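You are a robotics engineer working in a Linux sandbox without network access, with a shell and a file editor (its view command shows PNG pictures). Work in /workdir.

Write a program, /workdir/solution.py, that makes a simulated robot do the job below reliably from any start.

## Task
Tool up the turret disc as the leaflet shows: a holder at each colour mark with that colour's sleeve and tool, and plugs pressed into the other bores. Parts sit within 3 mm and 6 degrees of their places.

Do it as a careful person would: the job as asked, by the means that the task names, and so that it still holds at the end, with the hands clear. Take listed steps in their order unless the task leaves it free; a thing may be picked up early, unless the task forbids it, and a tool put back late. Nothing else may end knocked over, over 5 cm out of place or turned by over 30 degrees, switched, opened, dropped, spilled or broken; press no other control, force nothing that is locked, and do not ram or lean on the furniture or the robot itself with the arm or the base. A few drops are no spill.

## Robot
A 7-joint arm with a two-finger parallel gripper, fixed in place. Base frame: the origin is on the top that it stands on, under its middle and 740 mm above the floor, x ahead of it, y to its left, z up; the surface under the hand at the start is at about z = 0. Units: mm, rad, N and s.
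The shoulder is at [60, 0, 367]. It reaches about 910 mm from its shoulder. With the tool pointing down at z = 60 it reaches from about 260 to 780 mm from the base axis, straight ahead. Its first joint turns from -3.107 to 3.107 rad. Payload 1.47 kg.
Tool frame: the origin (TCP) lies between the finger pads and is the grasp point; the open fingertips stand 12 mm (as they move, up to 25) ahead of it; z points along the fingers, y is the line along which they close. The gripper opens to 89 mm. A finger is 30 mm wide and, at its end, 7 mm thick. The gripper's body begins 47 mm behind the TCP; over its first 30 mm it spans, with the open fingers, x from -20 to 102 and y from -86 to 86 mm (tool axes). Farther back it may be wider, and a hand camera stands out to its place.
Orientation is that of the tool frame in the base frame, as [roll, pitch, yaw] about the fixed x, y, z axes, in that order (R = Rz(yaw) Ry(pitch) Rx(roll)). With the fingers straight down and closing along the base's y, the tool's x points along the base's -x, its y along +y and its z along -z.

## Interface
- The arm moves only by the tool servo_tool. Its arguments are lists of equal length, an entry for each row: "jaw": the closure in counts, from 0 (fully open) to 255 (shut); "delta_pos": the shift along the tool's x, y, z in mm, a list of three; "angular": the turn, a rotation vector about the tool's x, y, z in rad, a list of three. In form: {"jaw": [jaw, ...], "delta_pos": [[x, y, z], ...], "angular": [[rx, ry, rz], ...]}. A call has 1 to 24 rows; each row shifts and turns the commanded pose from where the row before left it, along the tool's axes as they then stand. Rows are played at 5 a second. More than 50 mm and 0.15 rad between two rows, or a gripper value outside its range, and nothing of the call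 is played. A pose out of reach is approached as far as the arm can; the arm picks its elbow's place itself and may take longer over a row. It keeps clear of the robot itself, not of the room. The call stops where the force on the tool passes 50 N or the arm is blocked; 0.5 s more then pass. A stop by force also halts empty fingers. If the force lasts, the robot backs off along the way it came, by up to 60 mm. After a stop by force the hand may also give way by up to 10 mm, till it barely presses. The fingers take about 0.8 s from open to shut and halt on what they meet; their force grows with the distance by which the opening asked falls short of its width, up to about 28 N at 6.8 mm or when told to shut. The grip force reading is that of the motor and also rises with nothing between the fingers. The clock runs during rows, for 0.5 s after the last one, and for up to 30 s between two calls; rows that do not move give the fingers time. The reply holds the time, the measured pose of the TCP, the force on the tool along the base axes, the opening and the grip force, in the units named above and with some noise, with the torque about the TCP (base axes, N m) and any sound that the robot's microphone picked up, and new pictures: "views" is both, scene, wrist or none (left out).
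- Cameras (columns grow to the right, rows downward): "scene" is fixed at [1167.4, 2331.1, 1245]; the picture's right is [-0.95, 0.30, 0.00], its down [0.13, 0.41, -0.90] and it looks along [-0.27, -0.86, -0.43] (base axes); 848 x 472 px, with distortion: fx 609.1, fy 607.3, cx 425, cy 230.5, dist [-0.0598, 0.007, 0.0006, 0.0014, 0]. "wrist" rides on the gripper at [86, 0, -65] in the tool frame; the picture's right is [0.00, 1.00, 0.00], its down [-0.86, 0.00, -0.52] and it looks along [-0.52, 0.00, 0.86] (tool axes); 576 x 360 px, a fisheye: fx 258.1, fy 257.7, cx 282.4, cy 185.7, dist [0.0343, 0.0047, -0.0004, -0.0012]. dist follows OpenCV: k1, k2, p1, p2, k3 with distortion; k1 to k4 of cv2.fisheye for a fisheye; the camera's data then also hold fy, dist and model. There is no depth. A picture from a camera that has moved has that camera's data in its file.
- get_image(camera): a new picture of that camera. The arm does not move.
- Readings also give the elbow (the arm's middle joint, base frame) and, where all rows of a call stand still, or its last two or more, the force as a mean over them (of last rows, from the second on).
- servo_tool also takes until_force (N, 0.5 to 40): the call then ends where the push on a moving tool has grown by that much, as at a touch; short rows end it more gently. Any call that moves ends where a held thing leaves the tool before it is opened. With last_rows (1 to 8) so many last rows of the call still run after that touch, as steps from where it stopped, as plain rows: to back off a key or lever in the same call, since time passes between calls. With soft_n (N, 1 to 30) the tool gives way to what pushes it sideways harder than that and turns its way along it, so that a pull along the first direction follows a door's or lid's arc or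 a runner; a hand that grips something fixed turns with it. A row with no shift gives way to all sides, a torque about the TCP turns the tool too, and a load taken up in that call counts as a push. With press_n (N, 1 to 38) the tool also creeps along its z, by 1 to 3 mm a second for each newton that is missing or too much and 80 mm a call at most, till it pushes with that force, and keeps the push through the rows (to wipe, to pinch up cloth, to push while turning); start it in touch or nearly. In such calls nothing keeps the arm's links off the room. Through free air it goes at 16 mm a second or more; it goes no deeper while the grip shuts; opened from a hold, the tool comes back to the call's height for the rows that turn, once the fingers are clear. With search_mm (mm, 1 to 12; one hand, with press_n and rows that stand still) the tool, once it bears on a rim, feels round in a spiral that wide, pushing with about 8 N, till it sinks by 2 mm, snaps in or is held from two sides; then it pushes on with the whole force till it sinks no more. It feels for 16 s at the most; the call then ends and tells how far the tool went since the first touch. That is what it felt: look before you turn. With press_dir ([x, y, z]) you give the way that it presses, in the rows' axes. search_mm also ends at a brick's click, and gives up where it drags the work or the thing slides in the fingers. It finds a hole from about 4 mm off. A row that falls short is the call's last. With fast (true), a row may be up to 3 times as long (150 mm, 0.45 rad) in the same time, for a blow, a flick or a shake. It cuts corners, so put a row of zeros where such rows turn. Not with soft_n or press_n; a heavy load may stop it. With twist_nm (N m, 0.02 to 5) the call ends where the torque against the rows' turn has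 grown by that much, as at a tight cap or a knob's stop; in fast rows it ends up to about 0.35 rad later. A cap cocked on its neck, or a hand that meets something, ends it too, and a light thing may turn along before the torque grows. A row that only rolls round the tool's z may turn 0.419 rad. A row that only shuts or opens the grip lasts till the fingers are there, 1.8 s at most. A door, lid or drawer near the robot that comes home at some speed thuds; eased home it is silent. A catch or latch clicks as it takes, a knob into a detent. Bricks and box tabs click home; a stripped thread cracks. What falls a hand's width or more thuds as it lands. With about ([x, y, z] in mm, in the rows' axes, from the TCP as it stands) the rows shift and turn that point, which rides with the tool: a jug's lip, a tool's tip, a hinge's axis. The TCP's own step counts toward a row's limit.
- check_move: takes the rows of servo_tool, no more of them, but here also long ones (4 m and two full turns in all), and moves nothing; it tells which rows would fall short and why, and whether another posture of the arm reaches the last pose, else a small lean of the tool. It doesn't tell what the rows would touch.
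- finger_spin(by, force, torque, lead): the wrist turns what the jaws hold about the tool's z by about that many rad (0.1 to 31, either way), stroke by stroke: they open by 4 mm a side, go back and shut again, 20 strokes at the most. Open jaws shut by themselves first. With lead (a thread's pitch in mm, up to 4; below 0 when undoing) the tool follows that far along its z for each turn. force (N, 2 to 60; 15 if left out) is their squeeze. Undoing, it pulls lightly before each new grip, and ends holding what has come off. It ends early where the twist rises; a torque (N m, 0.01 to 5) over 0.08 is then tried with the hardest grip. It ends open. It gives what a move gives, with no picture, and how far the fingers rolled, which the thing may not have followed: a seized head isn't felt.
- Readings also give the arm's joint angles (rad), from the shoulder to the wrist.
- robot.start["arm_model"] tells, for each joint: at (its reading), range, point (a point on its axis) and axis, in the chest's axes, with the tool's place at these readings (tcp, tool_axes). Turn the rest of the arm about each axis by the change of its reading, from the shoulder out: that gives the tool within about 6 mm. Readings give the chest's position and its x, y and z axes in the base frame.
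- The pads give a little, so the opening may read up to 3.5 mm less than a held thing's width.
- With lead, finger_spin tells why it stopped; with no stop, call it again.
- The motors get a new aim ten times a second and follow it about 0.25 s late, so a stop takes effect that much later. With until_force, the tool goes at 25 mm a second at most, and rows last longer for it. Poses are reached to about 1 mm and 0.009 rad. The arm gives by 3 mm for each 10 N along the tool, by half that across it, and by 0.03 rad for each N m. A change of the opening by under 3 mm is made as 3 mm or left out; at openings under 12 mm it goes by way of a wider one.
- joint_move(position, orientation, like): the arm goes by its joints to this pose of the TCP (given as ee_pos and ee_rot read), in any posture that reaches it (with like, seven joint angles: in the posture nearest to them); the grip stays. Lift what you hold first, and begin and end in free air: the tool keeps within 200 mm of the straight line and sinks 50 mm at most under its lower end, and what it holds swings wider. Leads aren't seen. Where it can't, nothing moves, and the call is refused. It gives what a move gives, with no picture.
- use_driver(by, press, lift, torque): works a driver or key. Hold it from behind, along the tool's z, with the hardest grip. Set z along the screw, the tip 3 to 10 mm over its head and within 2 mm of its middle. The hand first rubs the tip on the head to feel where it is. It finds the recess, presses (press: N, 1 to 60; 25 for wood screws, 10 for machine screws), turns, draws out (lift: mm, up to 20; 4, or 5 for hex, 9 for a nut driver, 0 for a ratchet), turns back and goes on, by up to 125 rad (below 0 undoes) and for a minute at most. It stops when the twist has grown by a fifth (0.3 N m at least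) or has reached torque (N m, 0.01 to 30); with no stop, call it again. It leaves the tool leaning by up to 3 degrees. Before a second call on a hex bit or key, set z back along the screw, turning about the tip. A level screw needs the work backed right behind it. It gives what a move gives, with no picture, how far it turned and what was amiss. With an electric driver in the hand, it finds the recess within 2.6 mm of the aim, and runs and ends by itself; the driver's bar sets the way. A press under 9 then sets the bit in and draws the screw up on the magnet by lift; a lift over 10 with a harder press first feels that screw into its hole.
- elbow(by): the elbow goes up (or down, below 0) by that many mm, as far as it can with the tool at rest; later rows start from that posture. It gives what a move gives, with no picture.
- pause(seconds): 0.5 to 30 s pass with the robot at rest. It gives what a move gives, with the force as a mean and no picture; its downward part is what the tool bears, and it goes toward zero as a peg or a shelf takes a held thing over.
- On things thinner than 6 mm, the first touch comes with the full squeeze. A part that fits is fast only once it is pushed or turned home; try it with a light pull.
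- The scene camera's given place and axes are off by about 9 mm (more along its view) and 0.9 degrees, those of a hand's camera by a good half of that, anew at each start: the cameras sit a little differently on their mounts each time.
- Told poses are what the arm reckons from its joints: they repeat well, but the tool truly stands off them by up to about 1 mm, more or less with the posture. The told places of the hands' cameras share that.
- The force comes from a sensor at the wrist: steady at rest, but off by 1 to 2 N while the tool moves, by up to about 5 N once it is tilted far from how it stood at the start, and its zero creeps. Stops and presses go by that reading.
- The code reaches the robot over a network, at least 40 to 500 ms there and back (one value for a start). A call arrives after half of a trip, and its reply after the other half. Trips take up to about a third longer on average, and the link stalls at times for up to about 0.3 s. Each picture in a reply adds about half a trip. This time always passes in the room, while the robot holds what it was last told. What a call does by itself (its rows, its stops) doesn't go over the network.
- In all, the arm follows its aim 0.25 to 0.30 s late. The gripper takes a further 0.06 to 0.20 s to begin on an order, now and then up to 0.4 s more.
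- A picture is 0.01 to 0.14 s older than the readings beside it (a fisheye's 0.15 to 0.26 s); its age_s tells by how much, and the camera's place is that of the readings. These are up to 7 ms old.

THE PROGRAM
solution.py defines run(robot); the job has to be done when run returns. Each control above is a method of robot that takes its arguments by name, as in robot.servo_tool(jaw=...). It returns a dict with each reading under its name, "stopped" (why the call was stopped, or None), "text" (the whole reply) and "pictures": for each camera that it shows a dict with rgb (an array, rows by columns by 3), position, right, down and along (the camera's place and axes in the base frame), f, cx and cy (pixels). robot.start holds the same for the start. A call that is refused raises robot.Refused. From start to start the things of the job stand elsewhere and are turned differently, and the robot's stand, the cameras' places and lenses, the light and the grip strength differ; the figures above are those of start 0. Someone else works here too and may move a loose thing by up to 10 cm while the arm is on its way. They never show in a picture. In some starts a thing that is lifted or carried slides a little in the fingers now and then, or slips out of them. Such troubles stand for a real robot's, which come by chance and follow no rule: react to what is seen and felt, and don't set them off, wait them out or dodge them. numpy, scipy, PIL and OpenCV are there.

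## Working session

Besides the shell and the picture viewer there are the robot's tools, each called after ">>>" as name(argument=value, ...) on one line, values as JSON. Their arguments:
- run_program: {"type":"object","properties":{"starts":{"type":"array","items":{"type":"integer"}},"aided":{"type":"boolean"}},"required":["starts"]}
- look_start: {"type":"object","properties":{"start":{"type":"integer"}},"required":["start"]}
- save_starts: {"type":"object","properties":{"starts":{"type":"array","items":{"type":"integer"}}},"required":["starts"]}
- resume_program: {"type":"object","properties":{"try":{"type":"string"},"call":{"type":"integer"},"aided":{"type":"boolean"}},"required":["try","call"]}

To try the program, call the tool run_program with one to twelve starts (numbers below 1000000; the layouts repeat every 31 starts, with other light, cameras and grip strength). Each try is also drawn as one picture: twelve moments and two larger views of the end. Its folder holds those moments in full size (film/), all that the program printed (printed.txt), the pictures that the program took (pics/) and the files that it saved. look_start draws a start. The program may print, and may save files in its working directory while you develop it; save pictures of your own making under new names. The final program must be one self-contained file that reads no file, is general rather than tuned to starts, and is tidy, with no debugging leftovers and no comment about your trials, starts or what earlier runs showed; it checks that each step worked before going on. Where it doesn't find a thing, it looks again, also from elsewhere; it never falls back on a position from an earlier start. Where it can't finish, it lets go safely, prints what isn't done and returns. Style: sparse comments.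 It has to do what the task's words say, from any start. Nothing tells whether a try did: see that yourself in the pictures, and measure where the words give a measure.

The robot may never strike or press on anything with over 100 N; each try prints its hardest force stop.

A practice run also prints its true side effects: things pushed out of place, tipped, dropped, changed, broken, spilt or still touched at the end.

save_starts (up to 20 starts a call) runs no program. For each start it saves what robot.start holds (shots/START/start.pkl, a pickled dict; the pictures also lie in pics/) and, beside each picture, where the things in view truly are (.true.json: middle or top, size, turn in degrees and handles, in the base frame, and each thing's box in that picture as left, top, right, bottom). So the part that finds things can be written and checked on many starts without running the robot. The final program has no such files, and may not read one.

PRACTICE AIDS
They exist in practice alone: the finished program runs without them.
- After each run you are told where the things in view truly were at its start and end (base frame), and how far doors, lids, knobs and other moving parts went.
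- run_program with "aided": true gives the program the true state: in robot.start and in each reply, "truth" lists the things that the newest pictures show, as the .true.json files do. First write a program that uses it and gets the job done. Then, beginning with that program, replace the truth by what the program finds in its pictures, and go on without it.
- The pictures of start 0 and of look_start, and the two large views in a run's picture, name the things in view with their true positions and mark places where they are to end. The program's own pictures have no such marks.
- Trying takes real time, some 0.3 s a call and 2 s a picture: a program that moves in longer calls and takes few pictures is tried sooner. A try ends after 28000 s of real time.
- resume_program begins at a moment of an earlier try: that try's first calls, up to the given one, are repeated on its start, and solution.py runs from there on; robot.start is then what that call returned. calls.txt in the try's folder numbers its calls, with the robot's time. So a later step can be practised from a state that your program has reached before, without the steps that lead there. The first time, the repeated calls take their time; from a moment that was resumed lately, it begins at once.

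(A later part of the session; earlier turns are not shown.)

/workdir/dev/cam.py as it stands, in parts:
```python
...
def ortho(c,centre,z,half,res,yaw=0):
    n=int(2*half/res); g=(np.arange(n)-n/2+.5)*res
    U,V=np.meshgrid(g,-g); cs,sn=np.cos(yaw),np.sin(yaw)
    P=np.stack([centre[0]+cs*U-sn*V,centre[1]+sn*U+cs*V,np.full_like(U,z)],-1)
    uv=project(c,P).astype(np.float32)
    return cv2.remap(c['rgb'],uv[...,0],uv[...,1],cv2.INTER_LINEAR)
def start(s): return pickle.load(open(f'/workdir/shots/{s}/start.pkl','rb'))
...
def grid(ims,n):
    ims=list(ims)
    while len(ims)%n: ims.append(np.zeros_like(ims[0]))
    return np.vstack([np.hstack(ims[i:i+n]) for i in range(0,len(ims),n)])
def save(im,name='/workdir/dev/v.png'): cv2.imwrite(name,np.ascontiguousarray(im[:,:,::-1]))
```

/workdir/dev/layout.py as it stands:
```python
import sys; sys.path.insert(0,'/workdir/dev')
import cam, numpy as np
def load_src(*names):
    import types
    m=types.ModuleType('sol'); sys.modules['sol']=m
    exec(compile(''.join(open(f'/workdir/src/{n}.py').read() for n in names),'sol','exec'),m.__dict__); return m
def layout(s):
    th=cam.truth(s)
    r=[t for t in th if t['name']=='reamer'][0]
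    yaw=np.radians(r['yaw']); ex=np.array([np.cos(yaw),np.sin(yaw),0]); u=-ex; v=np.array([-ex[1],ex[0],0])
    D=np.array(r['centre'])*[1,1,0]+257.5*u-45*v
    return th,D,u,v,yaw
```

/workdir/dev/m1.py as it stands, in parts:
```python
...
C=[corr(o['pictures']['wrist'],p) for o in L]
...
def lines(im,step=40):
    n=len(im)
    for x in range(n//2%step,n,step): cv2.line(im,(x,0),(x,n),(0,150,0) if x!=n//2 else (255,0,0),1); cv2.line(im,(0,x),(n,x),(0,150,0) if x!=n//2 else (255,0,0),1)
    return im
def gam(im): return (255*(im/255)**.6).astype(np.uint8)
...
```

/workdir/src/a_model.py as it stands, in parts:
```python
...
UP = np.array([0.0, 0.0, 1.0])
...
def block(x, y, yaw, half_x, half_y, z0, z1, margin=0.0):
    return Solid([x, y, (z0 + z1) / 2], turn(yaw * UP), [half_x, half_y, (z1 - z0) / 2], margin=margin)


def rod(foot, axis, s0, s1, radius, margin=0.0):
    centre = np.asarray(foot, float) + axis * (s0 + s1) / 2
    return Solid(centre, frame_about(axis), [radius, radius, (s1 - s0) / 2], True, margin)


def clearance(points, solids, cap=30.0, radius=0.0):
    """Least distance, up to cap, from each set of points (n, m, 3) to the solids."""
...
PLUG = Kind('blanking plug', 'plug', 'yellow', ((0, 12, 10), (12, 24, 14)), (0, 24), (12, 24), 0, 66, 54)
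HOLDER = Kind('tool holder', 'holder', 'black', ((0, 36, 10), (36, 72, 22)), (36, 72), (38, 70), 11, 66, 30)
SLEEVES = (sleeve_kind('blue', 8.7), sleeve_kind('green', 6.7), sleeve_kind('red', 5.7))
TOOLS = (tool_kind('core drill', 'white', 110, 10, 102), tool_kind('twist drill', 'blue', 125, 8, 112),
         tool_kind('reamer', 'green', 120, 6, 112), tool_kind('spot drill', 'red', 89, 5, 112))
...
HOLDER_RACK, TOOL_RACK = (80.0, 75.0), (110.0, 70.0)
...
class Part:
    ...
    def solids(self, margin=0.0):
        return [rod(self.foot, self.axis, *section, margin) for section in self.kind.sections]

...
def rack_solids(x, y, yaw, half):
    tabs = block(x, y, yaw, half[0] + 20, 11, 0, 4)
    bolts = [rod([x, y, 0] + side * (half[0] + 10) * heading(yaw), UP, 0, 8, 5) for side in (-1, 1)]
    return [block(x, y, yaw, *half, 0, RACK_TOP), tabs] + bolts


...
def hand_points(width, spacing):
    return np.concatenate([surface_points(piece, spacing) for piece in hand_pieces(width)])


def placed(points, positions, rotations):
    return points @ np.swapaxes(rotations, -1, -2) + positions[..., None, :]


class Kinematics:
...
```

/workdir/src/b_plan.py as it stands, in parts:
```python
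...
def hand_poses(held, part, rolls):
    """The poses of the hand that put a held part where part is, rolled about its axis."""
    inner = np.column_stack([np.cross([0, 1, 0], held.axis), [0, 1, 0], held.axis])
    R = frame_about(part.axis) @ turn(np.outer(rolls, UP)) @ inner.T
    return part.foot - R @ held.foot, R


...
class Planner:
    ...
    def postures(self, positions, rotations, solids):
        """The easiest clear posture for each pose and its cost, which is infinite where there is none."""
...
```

```bash
cd /workdir/dev; cat > m4.py <<'E'
from m1 import *
ims=[lines(gam(ortho(C[i],(60,0),z,200,.8,0)),25) for i,z in ((6,0),(8,0),(4,0),(5,0))]
save(grid(ims,4))
E
python3 m4.py
cat > tight.py <<'E'
from layout import *
S=load_src('a_model','b_plan'); globals().update({k:v for k,v in vars(S).items() if not k.startswith('__')})
K={k.name:k for k in (PLUG,HOLDER)+SLEEVES+TOOLS}
s=int(sys.argv[1]); nm=sys.argv[2]; skip=sys.argv[3:] 
th,D,u,v,yaw=layout(s); pl=Planner(Kinematics(cam.start(s)))
parts=[Part(K[t['name']],np.array([*t['centre'][:2],t['foot_top_z'][0]])) for t in th if t['name'] in K and not t['tilt'] and t['name'] not in skip]
p=[q for q in parts if q.kind.name==nm][0]
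sol=rack_solids(*(D-285*u+10*v)[:2],yaw,TOOL_RACK)+[x for q in parts if q is not p for x in q.solids()]
plate=[block(0,43,0,135.5,171,75,100,3),rod([60,0,0],UP,100,420,60,3)]
res=[]
pts=hand_points(34,4); pc=hand_points(34,14)
for lean in np.radians(np.arange(-64,65,4)):
    axis=np.array([np.sin(lean),0,-np.cos(lean)])
    for x in (-10,-6,0,6,10):
      for depth in (3.5,7):
        held=Part(p.kind,np.array([x,0,24.9-depth])-33*axis,axis)
        rolls=np.radians(np.arange(0,360,4)); P,R=hand_poses(held,p,rolls)
        r=clearance(placed(pc,P,R),sol+plate); k=r>-1
        if not k.any(): continue
        P,R=P[k],R[k]
        r0=clearance(placed(pts,P,R),sol+plate); r1=clearance(placed(pts,P+20*UP,R),sol+plate)
        for i in np.flatnonzero(np.minimum(r0,r1)>-1): res.append((min(r0[i],r1[i]),r0[i],r1[i],np.degrees(lean),x,depth,np.degrees(np.arctan2(R[i,1,0],R[i,0,0])),P[i],R[i]))
res.sort(key=lambda r:-r[0]); res=res[:300]
q,c=pl.postures(np.array([r[7] for r in res]),np.array([r[8] for r in res]),sol)
seen=set()
for r,qq,cc in zip(res,q,c):
    key=(round(r[3]/8),round(r[6]/20),np.isfinite(cc))
    if key in seen: continue
    seen.add(key); print(np.round(r[:7],1),qq.round(2),round(cc,1))
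    if len(seen)>11: break
E
export OMP_NUM_THREADS=1; (python3 tight.py 25 'green sleeve' 'blue sleeve' > f1.txt & python3 tight.py 23 'blue sleeve' > f2.txt; wait); cat f1.txt; echo; cat f2.txt
```

```text
[  6.4   6.4   7.8  -8.   -6.    3.5 -24. ] [-0.51  0.36 -0.45  2.69 -2.8  -0.25  2.28] 2.5
[  6.4   6.4   7.8   8.    6.    3.5 156. ] [-0.89  0.34  0.19  2.7   2.73 -0.26  0.12] 1.4
[  6.3   6.3   6.3  -8.  -10.    3.5 -40. ] [-0.63  0.37 -0.39  2.67 -2.78 -0.28  2.48] 2.5
[  6.3   6.3   6.3   8.   10.    3.5 140. ] [-1.04  0.36  0.26  2.67  2.75 -0.28  0.3 ] 1.6
[  5.3   5.3   5.6  -4.   -6.    3.5 -16. ] [-1.08  0.07 -0.24  3.1  -1.37  0.04  0.33] 2.2
[  5.3   5.3   5.6   4.    6.    3.5 164. ] [-0.86  0.28  0.16  2.77  2.71 -0.17  0.  ] 1.6
[  5.2   5.2   7.4  -4.  -10.    3.5 -32. ] [-1.52  0.08  0.2   3.1  -1.26  0.07  0.5 ] 2.2
[  5.2   5.2   6.    4.   10.    3.5 148. ] [-0.97  0.3   0.22  2.75  2.72 -0.19  0.22] 1.6
[  4.7   4.7   4.7  -4.  -10.    3.5  -4. ] [-1.05  0.08 -0.24  3.08 -1.45  0.05  0.24] 2.1
[  4.7   4.7   4.7   4.   10.    3.5 176. ] [-0.77  0.28  0.12  2.78  2.69 -0.16 -0.15] 1.5
[  4.4   5.3   4.4 -12.    0.    3.5 -24. ] [-1.07  0.02  0.04  3.12 -0.6   0.22 -0.02] 1.8
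[  4.4   4.4   5.2 -12.  -10.    3.5 -48. ] [-0.98  0.05  0.01  3.09 -0.14  0.21 -0.  ] 1.6

[   5.5    5.5    5.7   -4.   -10.     3.5 -116. ] [-2.48  0.15 -0.03  2.94 -0.25  0.12 -0.24] 1.0
[ 5.5  5.5  5.7  4.  10.   3.5 64. ] [-2.6   0.44  0.26  2.45  2.74 -0.35  0.05] 1.5
[   5.1    5.1    5.6   -8.   -10.     3.5 -120. ] [-2.49  0.16  0.    2.89 -0.24  0.23 -0.16] 0.8
[   4.4    4.4    5.4    0.    -6.     3.5 -104. ] [-2.48  0.13  0.    3.01  0.   -0.01 -0.66] 1.3
[ 4.4  4.4  5.4  0.   6.   3.5 76. ] [-2.64  0.38  0.28  2.53  2.73 -0.26 -0.17] 1.6
[   3.9    4.9    3.9   -8.     0.     3.5 -104. ] [-2.53  0.14  0.    2.92 -0.45  0.21 -0.26] 1.0
[ 3.9  4.4  3.9  8.   0.   3.5 76. ] [-2.5   0.47  0.2   2.43  2.73 -0.4  -0.11] 1.5
[ 3.6  3.6  4.6  8.   6.   3.5 68. ] [-2.55  0.49  0.23  2.4   2.74 -0.42  0.  ] 1.5
[   3.3    3.3    4.1  -12.    -6.     3.5 -116. ] [-2.47  0.18  0.01  2.84 -0.29  0.32 -0.16] 0.6
[ 3.3  3.3  4.5 -4.  10.   3.5 92. ] [-2.57  0.35 -0.09  2.58 -2.68 -0.21 -1.57] 1.5
[  3.3   3.3   4.5   4.  -10.    3.5 -88. ] [-2.57  0.35 -0.09  2.58 -2.68 -0.21  1.57] 1.5
[   3.1    4.4    3.1  -12.   -10.     3.5 -132. ] [-2.48  0.19  0.    2.82 -0.11  0.34 -0.07] 0.5
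```

View /workdir/dev/v.png

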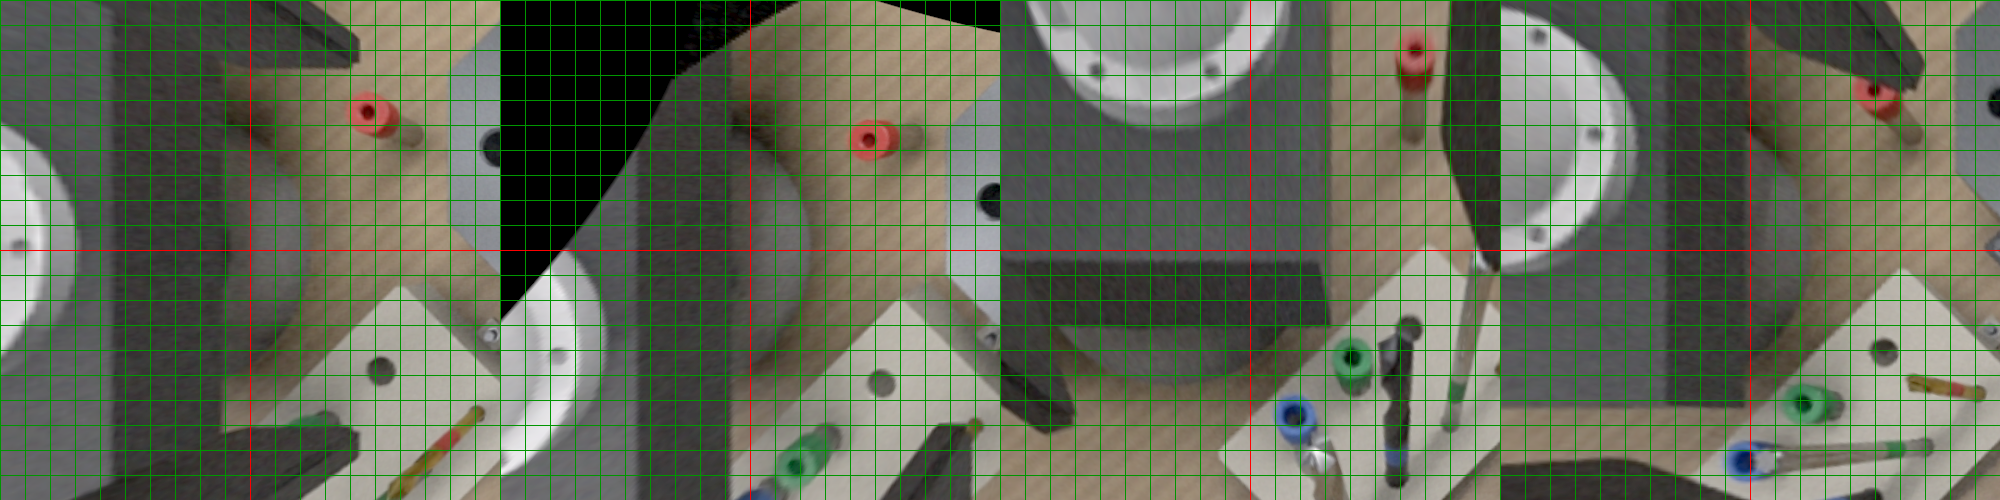

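```bash
cd /workdir && ls -la . src dev && wc -l src/*.py dev/*.py
```

```text
.:
total 60
drwxr-xr-x  8 agent agent  4096 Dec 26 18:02 .
drwxr-xr-x 22 root  root   4096 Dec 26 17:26 ..
drwxr-xr-x  2 agent agent  4096 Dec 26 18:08 dev
drwxr-xr-x  2 agent agent  4096 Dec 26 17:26 pics
drwxr-xr-x  9 agent agent  4096 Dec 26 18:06 runs
drwxr-xr-x 33 agent agent  4096 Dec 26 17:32 shots
-rw-r--r--  1 agent agent 23671 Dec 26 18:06 solution.py
drwxr-xr-x  2 agent agent  4096 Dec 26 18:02 src
drwxr-xr-x  3 agent agent  4096 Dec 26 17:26 start0

dev:
total 18800
drwxr-xr-x 2 agent agent    4096 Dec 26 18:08 .
drwxr-xr-x 8 agent agent    4096 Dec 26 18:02 ..
-rw-r--r-- 1 agent agent    3996 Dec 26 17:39 base.py
-rw-r--r-- 1 agent agent    2271 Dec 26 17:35 cam.py
-rw-r--r-- 1 agent agent    1104 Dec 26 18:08 f1.txt
-rw-r--r-- 1 agent agent    1111 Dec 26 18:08 f2.txt
-rw-r--r-- 1 agent agent    1914 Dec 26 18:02 feas.py
-rw-r--r-- 1 agent agent    3095 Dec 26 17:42 fit0.py
-rw-r--r-- 1 agent agent     538 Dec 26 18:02 layout.py
-rw-r--r-- 1 agent agent    1777 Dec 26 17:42 m1.py
-rw-r--r-- 1 agent agent     846 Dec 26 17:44 m2.py
-rw-r--r-- 1 agent agent     947 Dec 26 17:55 m3.py
-rw-r--r-- 1 agent agent     123 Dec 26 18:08 m4.py
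-rw-r--r-- 1 agent agent     260 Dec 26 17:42 p25.pkl
-rw-r--r-- 1 agent agent 4624392 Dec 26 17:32 scene_close.png
-rw-r--r-- 1 agent agent    1732 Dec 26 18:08 tight.py
-rw-r--r-- 1 agent agent 1263856 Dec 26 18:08 v.png
-rw-r--r-- 1 agent agent 3479742 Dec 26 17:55 w.png
-rw-r--r-- 1 agent agent 3762423 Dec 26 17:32 wrist_all0.png
-rw-r--r-- 1 agent agent 3880405 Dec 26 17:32 wrist_all1.png
-rw-r--r-- 1 agent agent 2163258 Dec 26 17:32 wrist_all2.png

src:
total 32
drwxr-xr-x 2 agent agent  4096 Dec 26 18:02 .
drwxr-xr-x 8 agent agent  4096 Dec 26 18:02 ..
-rw-r--r-- 1 agent agent 14578 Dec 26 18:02 a_model.py
-rw-r--r-- 1 agent agent  6724 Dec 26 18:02 b_plan.py
  336 src/a_model.py
  147 src/b_plan.py
   80 dev/base.py
   47 dev/cam.py
   26 dev/feas.py
   60 dev/fit0.py
   12 dev/layout.py
   27 dev/m1.py
   16 dev/m2.py
   18 dev/m3.py
    3 dev/m4.py
   30 dev/tight.py
  802 total
```

```bash
cd /workdir && cat src/a_model.py
```

```text
"""Tools up the turret disc in the leaflet's order: plugs, holders, sleeves, tools."""
from dataclasses import dataclass, field
from functools import lru_cache

import cv2
import numpy as np
from scipy.ndimage import gaussian_filter1d
from scipy.optimize import least_squares
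from scipy.spatial.transform import Rotation

UP = np.array([0.0, 0.0, 1.0])


class Trouble(Exception):
    pass


# ---------------------------------------------------------------- geometry

def unit(v):
    v = np.asarray(v, float)
    return v / np.maximum(np.linalg.norm(v, axis=-1, keepdims=True), 1e-9)


def heading(angle):
    angle = np.asarray(angle, float)
    return np.stack([np.cos(angle), np.sin(angle), np.zeros_like(angle)], -1)


def wrap(angle):
    return (angle + np.pi) % (2 * np.pi) - np.pi


def turn(vector):
    return Rotation.from_rotvec(vector).as_matrix()


def turn_of(matrix):
    return Rotation.from_matrix(matrix).as_rotvec()


def angle_between(a, b):
    return np.arccos(np.clip(np.dot(a, b), -1, 1))


def frame_about(axis):
    x = unit(np.cross(UP, axis)) if abs(axis[2]) < 0.9 else unit(np.cross([0, 1, 0], axis))
    return np.column_stack([x, np.cross(axis, x), axis])


def hand_down(yaw, lean=0.0):
    x = heading(yaw)
    return np.column_stack([x, np.cross(-UP, x), -UP]) @ turn([0, lean, 0])


class Solid:
    """A box, or a cylinder about its third axis."""

    def __init__(self, centre, axes, half, round_=False, margin=0.0):
        self.centre, self.axes = np.asarray(centre, float), np.asarray(axes, float)
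        self.half, self.round, self.margin = np.asarray(half, float), round_, margin
        self.extent = np.abs(self.axes) @ self.half + margin

    def distance(self, points):
        q = (points - self.centre) @ self.axes
        if self.round:
            d = np.stack([np.hypot(q[..., 0], q[..., 1]) - self.half[0], np.abs(q[..., 2]) - self.half[2]])
        else:
            d = np.moveaxis(np.abs(q) - self.half, -1, 0)
        return np.sqrt((np.maximum(d, 0) ** 2).sum(0)) + np.minimum(d.max(0), 0) - self.margin

    def hides(self, points, eye, inset=1.5):
        o, half = (eye - self.centre) @ self.axes, self.half - inset
        d = (points - eye) @ self.axes + 1e-9
        t0, t1 = (-half - o) / d, (half - o) / d
        near, far = np.minimum(t0, t1).max(-1), np.maximum(t0, t1).min(-1)
        if self.round:
            a, b = (d[..., :2] ** 2).sum(-1), d[..., :2] @ o[:2]
            root = np.sqrt(np.maximum(b * b - a * (o[:2] @ o[:2] - half[0] ** 2), 0))
            near, far = np.maximum(near, (-b - root) / a), np.minimum(far, (-b + root) / a)
        return np.maximum(near, 0) < np.minimum(far, 1)


def block(x, y, yaw, half_x, half_y, z0, z1, margin=0.0):
    return Solid([x, y, (z0 + z1) / 2], turn(yaw * UP), [half_x, half_y, (z1 - z0) / 2], margin=margin)


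def rod(foot, axis, s0, s1, radius, margin=0.0):
    centre = np.asarray(foot, float) + axis * (s0 + s1) / 2
    return Solid(centre, frame_about(axis), [radius, radius, (s1 - s0) / 2], True, margin)


def clearance(points, solids, cap=30.0, radius=0.0):
    """Least distance, up to cap, from each set of points (n, m, 3) to the solids."""
    flat = points.reshape(-1, 3)
    columns = np.ascontiguousarray(flat.T)
    low, high = columns.min(1), columns.max(1)
    radius = np.broadcast_to(radius, points.shape[:2]).ravel()
    reach = cap + radius.max()
    best = np.full(len(flat), cap)
    for solid in solids:
        lo, hi = solid.centre - solid.extent - reach, solid.centre + solid.extent + reach
        if (hi < low).any() or (lo > high).any():
            continue
        near = np.flatnonzero((columns[2] < hi[2]) & (columns[0] > lo[0]) & (columns[0] < hi[0])
                              & (columns[1] > lo[1]) & (columns[1] < hi[1]))
        best[near] = np.minimum(best[near], solid.distance(flat[near]) - radius[near])
    return best.reshape(points.shape[:2]).min(1)


# ---------------------------------------------------------------- parts and fixtures

@dataclass(frozen=True)
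class Kind:
    name: str
    group: str
    colour: str
    sections: tuple     # (from, to, radius) along the axis, starting at the foot
    painted: tuple      # the stretch that bears the colour
    grip: tuple         # the stretch that the pads may hold
    bore: float
    mouth_z: float
    seat_z: float

    @property
    def length(self):
        return self.sections[-1][1]

    @property
    def radius(self):
        return self.sections[-1][2]

    @property
    def middle(self):
        return sum(self.painted) / 2


def sleeve_kind(colour, bore):
    return Kind(colour + ' sleeve', 'sleeve', colour, ((0, 28, 10), (28, 38, 14)), (28, 38), (28, 38), bore, 102, 74)


def tool_kind(name, colour, length, radius, mouth_z):
    return Kind(name, 'tool', colour, ((0, length, radius),), (46, 62), (48, length - 5), 0, mouth_z, 72)


PLUG = Kind('blanking plug', 'plug', 'yellow', ((0, 12, 10), (12, 24, 14)), (0, 24), (12, 24), 0, 66, 54)
HOLDER = Kind('tool holder', 'holder', 'black', ((0, 36, 10), (36, 72, 22)), (36, 72), (38, 70), 11, 66, 30)
SLEEVES = (sleeve_kind('blue', 8.7), sleeve_kind('green', 6.7), sleeve_kind('red', 5.7))
TOOLS = (tool_kind('core drill', 'white', 110, 10, 102), tool_kind('twist drill', 'blue', 125, 8, 112),
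         tool_kind('reamer', 'green', 120, 6, 112), tool_kind('spot drill', 'red', 89, 5, 112))

DISC_TOP, DISC_FLAT, BORE_CIRCLE, MARK_CIRCLE = 66.0, 103.5, 74.0, 42.7
RACK_TOP, RACK_FLOOR = 26.0, 6.0
HOLDER_RACK, TOOL_RACK = (80.0, 75.0), (110.0, 70.0)
TOOL_HOLES = {'core drill': (82.5, 35), 'twist drill': (27.5, 35), 'reamer': (-27.5, 35), 'spot drill': (-82.5, 35)}
LEAFLET_HALF, LEAFLET_HEIGHT, LEAFLET_SLOPE = 210.0, 297.0, np.radians(63)


@dataclass(eq=False)
class Part:
    kind: Kind
    foot: np.ndarray
    axis: np.ndarray = field(default_factory=UP.copy)
    score: float = 0.0

    def at(self, s):
        return self.foot + s * self.axis

    @property
    def head(self):
        return self.at(self.kind.middle)

    @property
    def upright(self):
        return self.axis[2] > 0.96

    def moved(self, shift, rotation):
        return Part(self.kind, rotation @ self.foot + shift, rotation @ self.axis, self.score)

    def solids(self, margin=0.0):
        return [rod(self.foot, self.axis, *section, margin) for section in self.kind.sections]

    def points(self):
        ring = heading(np.arange(12) * np.pi / 6) @ frame_about(self.axis).T
        return np.concatenate([self.at(s) + r * ring for s0, s1, r in self.kind.sections
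                               for s in np.linspace(s0, s1, int((s1 - s0) / 9) + 2)])


def disc_solids(x, y, yaw):
    side = DISC_FLAT * np.tan(np.pi / 8)
    body = [block(x, y, yaw + k * np.pi / 4, DISC_FLAT, side, 0, DISC_TOP) for k in range(4)]
    bolts = [rod([x, y, 0] + turn(yaw * UP) @ [a, b, 0], UP, 0, 13, 7) for a in (-27, 27) for b in (-123, 123)]
    return body + [block(x, y, yaw, 40, 139, 0, 8)] + bolts


def rack_solids(x, y, yaw, half):
    tabs = block(x, y, yaw, half[0] + 20, 11, 0, 4)
    bolts = [rod([x, y, 0] + side * (half[0] + 10) * heading(yaw), UP, 0, 8, 5) for side in (-1, 1)]
    return [block(x, y, yaw, *half, 0, RACK_TOP), tabs] + bolts


def leaflet_axes(yaw):
    """Across the face, up its slope, and out of it; yaw points from the lower edge to the back."""
    slope = heading(yaw) * np.cos(LEAFLET_SLOPE) + UP * np.sin(LEAFLET_SLOPE)
    across = heading(yaw - np.pi / 2)
    return np.column_stack([across, slope, np.cross(across, slope)])


def leaflet_solids(x, y, yaw):
    axes, edge = leaflet_axes(yaw), np.array([x, y, 0])
    face = Solid(edge + axes @ [0, LEAFLET_HEIGHT / 2, -3], axes, [LEAFLET_HALF, LEAFLET_HEIGHT / 2, 3], margin=6)
    props = [block(*(edge + heading(yaw) * (front + 195) / 2)[:2], yaw, (195 - front) / 2, LEAFLET_HALF, 0, top, 4)
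             for front, top in ((50, 95), (100, 190))]
    return [face] + props


BENCH = block(0, 0, 0, 3000, 3000, -100, 0)
STAND = [block(0, 42.5, 0, 139, 173.5, 74, 100, 3), rod([20, 0, 0], UP, 0, 12, 140), rod([20, 0, 0], UP, 0, 80, 110),
         rod([-105, 165, 0], UP, 100, 900, 45)]
COLUMN = [rod([60, 0, 0], UP, 100, 112, 64, 3), rod([60, 0, 0], UP, 100, 420, 50, 3), block(0, 0, 0, 45, 25, 100, 150)]


# ---------------------------------------------------------------- hand and arm

def tip_reach(width):
    return np.sqrt(55 ** 2 - (width / 2 - 9) ** 2) - 29.9


def hand_pieces(width):
    """The hand as pieces of two four-cornered ends each, in the tool frame."""
    def slab(x0, x1, y0, y1, z):
        return [(x0, y0, z), (x1, y0, z), (x1, y1, z), (x0, y1, z)]

    def link(a, b, half_x, half):
        side = unit([a[1] - b[1], b[0] - a[0]]) * half
        return [[(x, *(np.array(end) + s * side)) for x, s in ((-half_x, -1), (half_x, -1), (half_x, 1), (-half_x, 1))]
                for end in (a, b)]

    d, t = width / 2, tip_reach(width)
    swing = 0.701 - np.arcsin((d - 9) / 55)
    elbow = (35 + 47 * np.cos(swing) - 18 * np.sin(swing), -91 + 47 * np.sin(swing) + 18 * np.cos(swing))
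    finger = [[slab(-15, 15, d, d + 7, t), slab(-15, 15, d, d + 7, t - 42)],
              [slab(-11, 11, d + 7, d + 15, t - 10), slab(-11, 11, d + 7, d + 15, t - 42)],
              [slab(-14, 14, d + 4, d + 19, t - 41), slab(-14, 14, d + 4, d + 19, t - 54)],
              link((d + 11, t - 48), (20, -76), 14, 6), link((d + 13, t - 46), elbow, 6, 7), link(elbow, (35, -91), 6, 7)]
    camera = ((91, -100), (109, -87.5), (96, -67), (77, -80))
    bracket = ((34, -129), (88, -96), (82, -86), (30, -119))
    body = [[slab(-24, 24, -40, 40, -47), slab(-37, 37, -25, 25, -148)],
            [slab(-20, 20, -54, 54, -47), slab(-27, 27, -49, 49, -148)],
            [slab(-57, -28, -16, 16, -84), slab(-57, -28, -16, 16, -122)],
            [[(x, y, z) for x, z in camera] for y in (-12.5, 12.5)],
            [[(x, y, z) for x, z in bracket] for y in (-5, 5)]]
    finger = np.array(finger, float)
    return np.concatenate([finger, finger * [1, -1, 1], np.array(body, float)])


def surface_points(piece, spacing):
    near, far = piece
    faces = [near, far] + [[near[k], near[k - 1], far[k - 1], far[k]] for k in range(4)]
    points = []
    for a, b, c, d in faces:
        u = np.linspace(0, 1, int(np.linalg.norm(b - a) / spacing) + 2)[:, None, None]
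        v = np.linspace(0, 1, int(np.linalg.norm(d - a) / spacing) + 2)[None, :, None]
        points.append(((a * (1 - u) + b * u) * (1 - v) + (d * (1 - u) + c * u) * v).reshape(-1, 3))
    return np.unique(np.concatenate(points).round(2), axis=0)


@lru_cache(None)
def hand_points(width, spacing):
    return np.concatenate([surface_points(piece, spacing) for piece in hand_pieces(width)])


def placed(points, positions, rotations):
    return points @ np.swapaxes(rotations, -1, -2) + positions[..., None, :]


class Kinematics:
    def __init__(self, start):
        model, chest = start['arm_model'], np.array(start['chest position'])
        self.zero = np.array(model['at'])
        self.low, self.high = np.array(model['range']).T
        self.points, self.axes = np.array(model['point']) + chest, unit(model['axis'])
        self.tcp = np.array(model['tcp']) + chest
        self.tool = Rotation.from_matrix(np.array(model['tool_axes']).T).as_matrix()
        self.cross = np.cross(np.eye(3), self.axes[:, None])

    def forward(self, q):
        R, shift, points, axes = np.tile(np.eye(3), (len(q), 1, 1)), 0.0, [], []
        for k, K in enumerate(self.cross):
            points.append(R @ self.points[k] + shift)
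            axes.append(R @ self.axes[k])
            a = (q[:, k] - self.zero[k])[:, None, None]
            R = R @ (np.eye(3) + np.sin(a) * K + (1 - np.cos(a)) * (K @ K))
            shift = points[-1] - R @ self.points[k]
        return R @ self.tcp + shift, R @ self.tool, np.stack(points, 1), np.stack(axes, 1)

    def inverse(self, position, rotation, q, steps=40, relax=0.1):
        """Joint angles near q for the poses; relax draws them off the limits and the elbow upward."""
        q = np.array(q, float)
        for step in range(steps):
            tcp, R, points, axes = self.forward(q)
            error = np.hstack([(position - tcp) / 300, turn_of(rotation @ np.swapaxes(R, 1, 2))])
            Jt = np.concatenate([np.cross(axes, tcp[:, None] - points) / 300, axes], 2)
            J = np.swapaxes(Jt, 1, 2)
            drift = np.maximum(self.low + 0.4 - q, 0) - np.maximum(q - self.high + 0.4, 0)
            drift = (3 * drift - q * [0, 0, 1, 0, 0, 0, 0]) * (relax if step < steps - 8 else 0)
            rest = error[..., None] - J @ drift[..., None]
            move = (Jt @ np.linalg.solve(J @ Jt + 1e-4 * np.eye(6), rest))[..., 0] + drift
            move *= np.minimum(1, 0.4 / (np.abs(move).max(1, keepdims=True) + 1e-9))
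            q = np.clip(q + move, self.low + 0.04, self.high - 0.04)
        return q, np.linalg.norm(error, axis=1) < 0.002

    def seeds(self, position, rotation):
        """First guesses, (n, k, 7): the plain posture, elbow to either side, wrist turned over."""
        bearing = np.arctan2(position[:, 1], position[:, 0] - self.points[0, 0])
        shapes = np.array([[0, 0, 0, 2.2, 0, 1.0, 0], [0.9, -0.6, -0.9, 2.5, -0.6, 1.0, 0], [-0.9, -0.6, 0.9, 2.5, 0.6, 1.0, 0],
                           [0.3, -0.3, -0.3, 2.7, 2.6, -0.5, 0], [-0.3, -0.3, 0.3, 2.7, -2.6, -0.5, 0]])
        q = np.tile(shapes, (len(position), 1, 1))
        q[..., 0] = np.clip(q[..., 0] + bearing[:, None], self.low[0], self.high[0])
        R = self.forward(q.reshape(-1, 7))[1].reshape(len(q), -1, 3, 3)
        relative = np.swapaxes(R, 2, 3) @ rotation[:, None]
        q[..., 6] = np.arctan2(relative[..., 1, 0] - relative[..., 0, 1], relative[..., 0, 0] + relative[..., 1, 1])
        return q

    def strain(self, q):
        near_limit = np.maximum(0.45 - np.minimum(q - self.low, self.high - q), 0)
        return 0.6 * np.abs(q[:, 2]) + 0.3 * np.abs(q[:, 4]) + 0.12 * q[:, 6] ** 2 + 4 * near_limit.sum(1)

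    def balls(self, q):
        """Balls that cover the arm from the elbow to the hand, and their radii."""
        tcp, R, points, axes = self.forward(q)
        elbow, wrist, side = points[:, 3], points[:, 5], axes[:, 5]
        bend = wrist - 250 * axes[:, 4]
        centres = [elbow, bend, (2 * bend + wrist) / 3, (bend + 2 * wrist) / 3, wrist, wrist + 40 * side,
                   wrist - 40 * side, points[:, 6], tcp - 215 * R[..., 2], tcp - 175 * R[..., 2]]
        return np.stack(centres, 1), np.array([85, 60, 55, 55, 50, 48, 48, 48, 45, 48.0])
```

```bash
cd /workdir && cat src/b_plan.py dev/layout.py dev/feas.py
```

```text
# ---------------------------------------------------------------- planning

@dataclass
class Grasp:
    held: Part          # in the tool frame
    lean: float
    cost: float


@dataclass
class Reach:
    """A pose of the hand at a part, with the straight way out and the posture for it."""
    position: np.ndarray
    rotation: np.ndarray
    out: np.ndarray
    joints: np.ndarray
    cost: float
    room: float


def pad_overlap(held):
    kind = held.kind
    s = np.arange(kind.grip[0] + 0.25, kind.grip[1], 0.5)
    x, _, z = held.at(s[:, None]).T
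    tip = tip_reach(2 * kind.radius)
    return 0.5 * np.count_nonzero((np.abs(x) < 14) & (z < tip - 1) & (z > tip - 38))


@lru_cache(None)
def grasps_for(kind):
    tip, (g0, g1) = tip_reach(2 * kind.radius), kind.grip
    wanted = min(g1 - g0 - 3, 22)
    if kind.group == 'tool':
        spots = [(s, depth) for s in (g1 - 14, max(g0 + 15, 0.6 * kind.length)) for depth in (3.5, 6, 12)]
    else:
        spots = [((g0 + g1) / 2, depth) for depth in ((7, 12, 17) if kind.group == 'holder' else (3.5, 6, 9))]
    grasps = []
    for lean in np.radians([0, 8, -8, 15, -15, 22, -22, 30, -30, 37, -37, 45, -45, 53, -53, 60, -60, 75, -75, 90, -90]):
        axis = np.array([np.sin(lean), 0, -np.cos(lean)])
        for s, depth in spots:
            for x in (0, 5, -5, 9, -9):
                held = Part(kind, np.array([x, 0, tip - depth]) - s * axis, axis)
                overlap, points = pad_overlap(held), held.points()
                if overlap < 0.55 * wanted or (points[np.abs(points[:, 0]) < 32, 2] < -42).any():
                    continue
                cost = 3.5 * abs(lean) + (x / 8) ** 2 + 4 * max(0, 1 - overlap / wanted) + 0.12 * shortfall(held)
                grasps.append(Grasp(held, lean, cost))
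    return sorted(grasps, key=lambda g: g.cost)


def shortfall(held):
    """How far short of its seat a held part is when the fingers come down on the mouth."""
    kind = held.kind
    corners = np.array([[x, 0, tip_reach(2 * kind.radius)] for x in (-15, 15)])
    return max(0.0, kind.mouth_z - kind.seat_z + 1.0 - ((corners - held.foot) @ held.axis).min())


def hand_poses(held, part, rolls):
    """The poses of the hand that put a held part where part is, rolled about its axis."""
    inner = np.column_stack([np.cross([0, 1, 0], held.axis), [0, 1, 0], held.axis])
    R = frame_about(part.axis) @ turn(np.outer(rolls, UP)) @ inner.T
    return part.foot - R @ held.foot, R


def crowding(room):
    return 12 * np.maximum(0, 1 - room / 9) ** 2 + 0.03 * np.maximum(0, 25 - room)


class Planner:
    def __init__(self, kinematics):
        self.kin = kinematics

    def arm_room(self, q, solids):
        centres, radii = self.kin.balls(q)
        own = clearance(centres[:, 3:], COLUMN, radius=radii[3:] - 12)
        return np.minimum(clearance(centres, solids + STAND + [BENCH], radius=radii), own)

    def postures(self, positions, rotations, solids):
        """The easiest clear posture for each pose and its cost, which is infinite where there is none."""
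        seeds = self.kin.seeds(positions, rotations)
        n, k = seeds.shape[:2]
        q, ok = self.kin.inverse(positions.repeat(k, 0), rotations.repeat(k, 0), seeds.reshape(-1, 7))
        room = self.arm_room(q, solids)
        cost = np.where(ok & (room > 3), self.kin.strain(q) + 0.3 * crowding(room), np.inf).reshape(n, k)
        return q.reshape(n, k, 7)[np.arange(n), cost.argmin(1)], cost.min(1)

    def hand_room(self, positions, rotations, width, solids, held=None, spacing=6):
        points = hand_points(int(round(width)), spacing)
        if held is not None:
            points = np.concatenate([points, held.points()])
        return clearance(placed(points, positions, rotations), solids + STAND + COLUMN)

    def way_out(self, position, rotation, width, solids, held, lift):
        """The clearest straight way out in the plane of the fingers, empty and with the part lifted first."""
        side = unit(np.cross(rotation[:, 1], UP))
        back = np.arctan2(-rotation[:, 2] @ side, -rotation[2, 2])
        best = (-np.inf, None, 0)
        steps = np.array([7, 14, 22, 32, 44, 58])[:, None]
        R = np.tile(rotation, (len(steps), 1, 1))
        for slant in dict.fromkeys(np.round([0, 0.5 * back, back, 1.6 * back, 0.35, -0.35], 1)):
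            out = np.cos(slant) * UP + np.sin(slant) * side
            room = self.hand_room(position + steps * out, R, width, solids).min()
            if lift:
                raised = position + lift * UP + (steps - 7) * out
                loaded = self.hand_room(raised, R, 2 * held.kind.radius, solids).min()
                carried = clearance(placed(held.points(), raised, R), solids + STAND).min() + 2
                room = min(room, loaded, carried)
            if room - 2 * abs(slant) > best[0]:
                best = (room - 2 * abs(slant), out, room)
            if room > 9:
                break
        return best[1], best[2]

    def reach(self, held, part, width, solids, lift=0.0, budget=np.inf, extra=None, support=()):
        """The best way to have the hand at a part, or None. It may come very near the supporting solids."""
        if part.upright or part.axis[2] < -0.96:
            rolls = np.radians(np.arange(0, 360, 7.5))
        else:
            rolls = np.array([0, np.pi])
        positions, R = hand_poses(held, part, rolls)
        keep = R[:, 2, 2] < 0.15
        positions, R = positions[keep], R[keep]
        for spacing in (16, 5):
            if not len(R):
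                return None
            room = self.hand_room(positions, R, width, solids, spacing=spacing)
            low = clearance(placed(hand_points(int(round(width)), 16), positions, R), [BENCH, *support])
            room = np.minimum(room, np.where(low > 0.7, 3 * low + 4, 0))
            keep = (room > 1) & (crowding(room) < budget)
            positions, R, room = positions[keep], R[keep], room[keep]
        if not len(R):
            return None
        joints, strain = self.postures(positions, R, solids)
        strain = strain + (extra(positions, R, joints) if extra else 0)
        best = None
        for k in np.argsort(strain + crowding(room))[:8]:
            if strain[k] + crowding(room[k]) >= budget:
                break
            out, free = self.way_out(positions[k], R[k], width, solids, held, lift)
            free = min(free, room[k])
            cost = strain[k] + crowding(free)
            above = positions[k] + lift * UP + 55 * out
            if free > 1 and cost < budget and self.kin.inverse(above, R[k], joints[k][None], 15, 0)[1][0]:
                best, budget = Reach(positions[k], R[k], out, joints[k], cost, free), cost
        return best
import sys; sys.path.insert(0,'/workdir/dev')
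import cam, numpy as np
def load_src(*names):
    import types
    m=types.ModuleType('sol'); sys.modules['sol']=m
    exec(compile(''.join(open(f'/workdir/src/{n}.py').read() for n in names),'sol','exec'),m.__dict__); return m
def layout(s):
    th=cam.truth(s)
    r=[t for t in th if t['name']=='reamer'][0]
    yaw=np.radians(r['yaw']); ex=np.array([np.cos(yaw),np.sin(yaw),0]); u=-ex; v=np.array([-ex[1],ex[0],0])
    D=np.array(r['centre'])*[1,1,0]+257.5*u-45*v
    return th,D,u,v,yaw
from layout import *
import time
S=load_src('a_model','b_plan'); globals().update({k:v for k,v in vars(S).items() if not k.startswith('__')})
K={k.name:k for k in (PLUG,HOLDER)+SLEEVES+TOOLS}
for s in map(int,sys.argv[1:]):
    th,D,u,v,yaw=layout(s); pl=Planner(Kinematics(cam.start(s)))
    parts=[Part(K[t['name']],np.array([*t['centre'][:2],t['foot_top_z'][0]])) for t in th if t['name'] in K and not t['tilt']]
    for nm,uu in (('blue sleeve',-340),('green sleeve',-285)):
        if not any(t['name']==nm for t in th): parts.append(Part(K[nm],D+uu*u-25*v+6*UP))
    fix=disc_solids(*D[:2],yaw+np.pi/2)+rack_solids(*(D-285*u+10*v)[:2],yaw,TOOL_RACK)+rack_solids(*(D+260*u+50*v)[:2],yaw,HOLDER_RACK)
    for t in th:
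        if t['name']=='leaflet':
            ly=np.radians(t['yaw'])+np.pi/2; fix+=leaflet_solids(*(np.array(t['centre'])-96*heading(ly))[:2],ly)
    for p in parts:
        if p.kind.group=='sleeve' and np.hypot(p.foot[0]-60,p.foot[1])>260 or p.kind.group=='tool' and np.hypot(p.foot[0]-60,p.foot[1])>240: continue
        if p.kind.group in('plug','holder') and np.hypot(p.foot[0]-60,p.foot[1])<760: continue
        t0=time.time()
        sol=fix+[x for q in parts if q is not p and not(p.kind.group=='tool' and q.kind.group!='tool') for x in q.solids(0.5)]
        best=None; bc=30
        for g in grasps_for(p.kind):
            if g.cost>=bc-0.5: break
            r=pl.reach(g.held,p,2*p.kind.radius+10,sol,23 if p.foot[2]==6 else 8,bc-g.cost)
            if r: best=(g,r); bc=g.cost+r.cost
        if best:
            g,r=best; print(s,p.kind.name,p.foot.round(),'lean %.0f'%np.degrees(g.lean),'x %.0f'%g.held.head[0],'yaw %.0f'%np.degrees(np.arctan2(r.rotation[1,0],r.rotation[0,0])),'room %.1f cost %.1f'%(r.room,bc),r.joints.round(2),r.out.round(2),'%.0fs'%(time.time()-t0),flush=True)
        else: print(s,p.kind.name,p.foot.round(),'NONE','%.0fs'%(time.time()-t0),flush=True)
```

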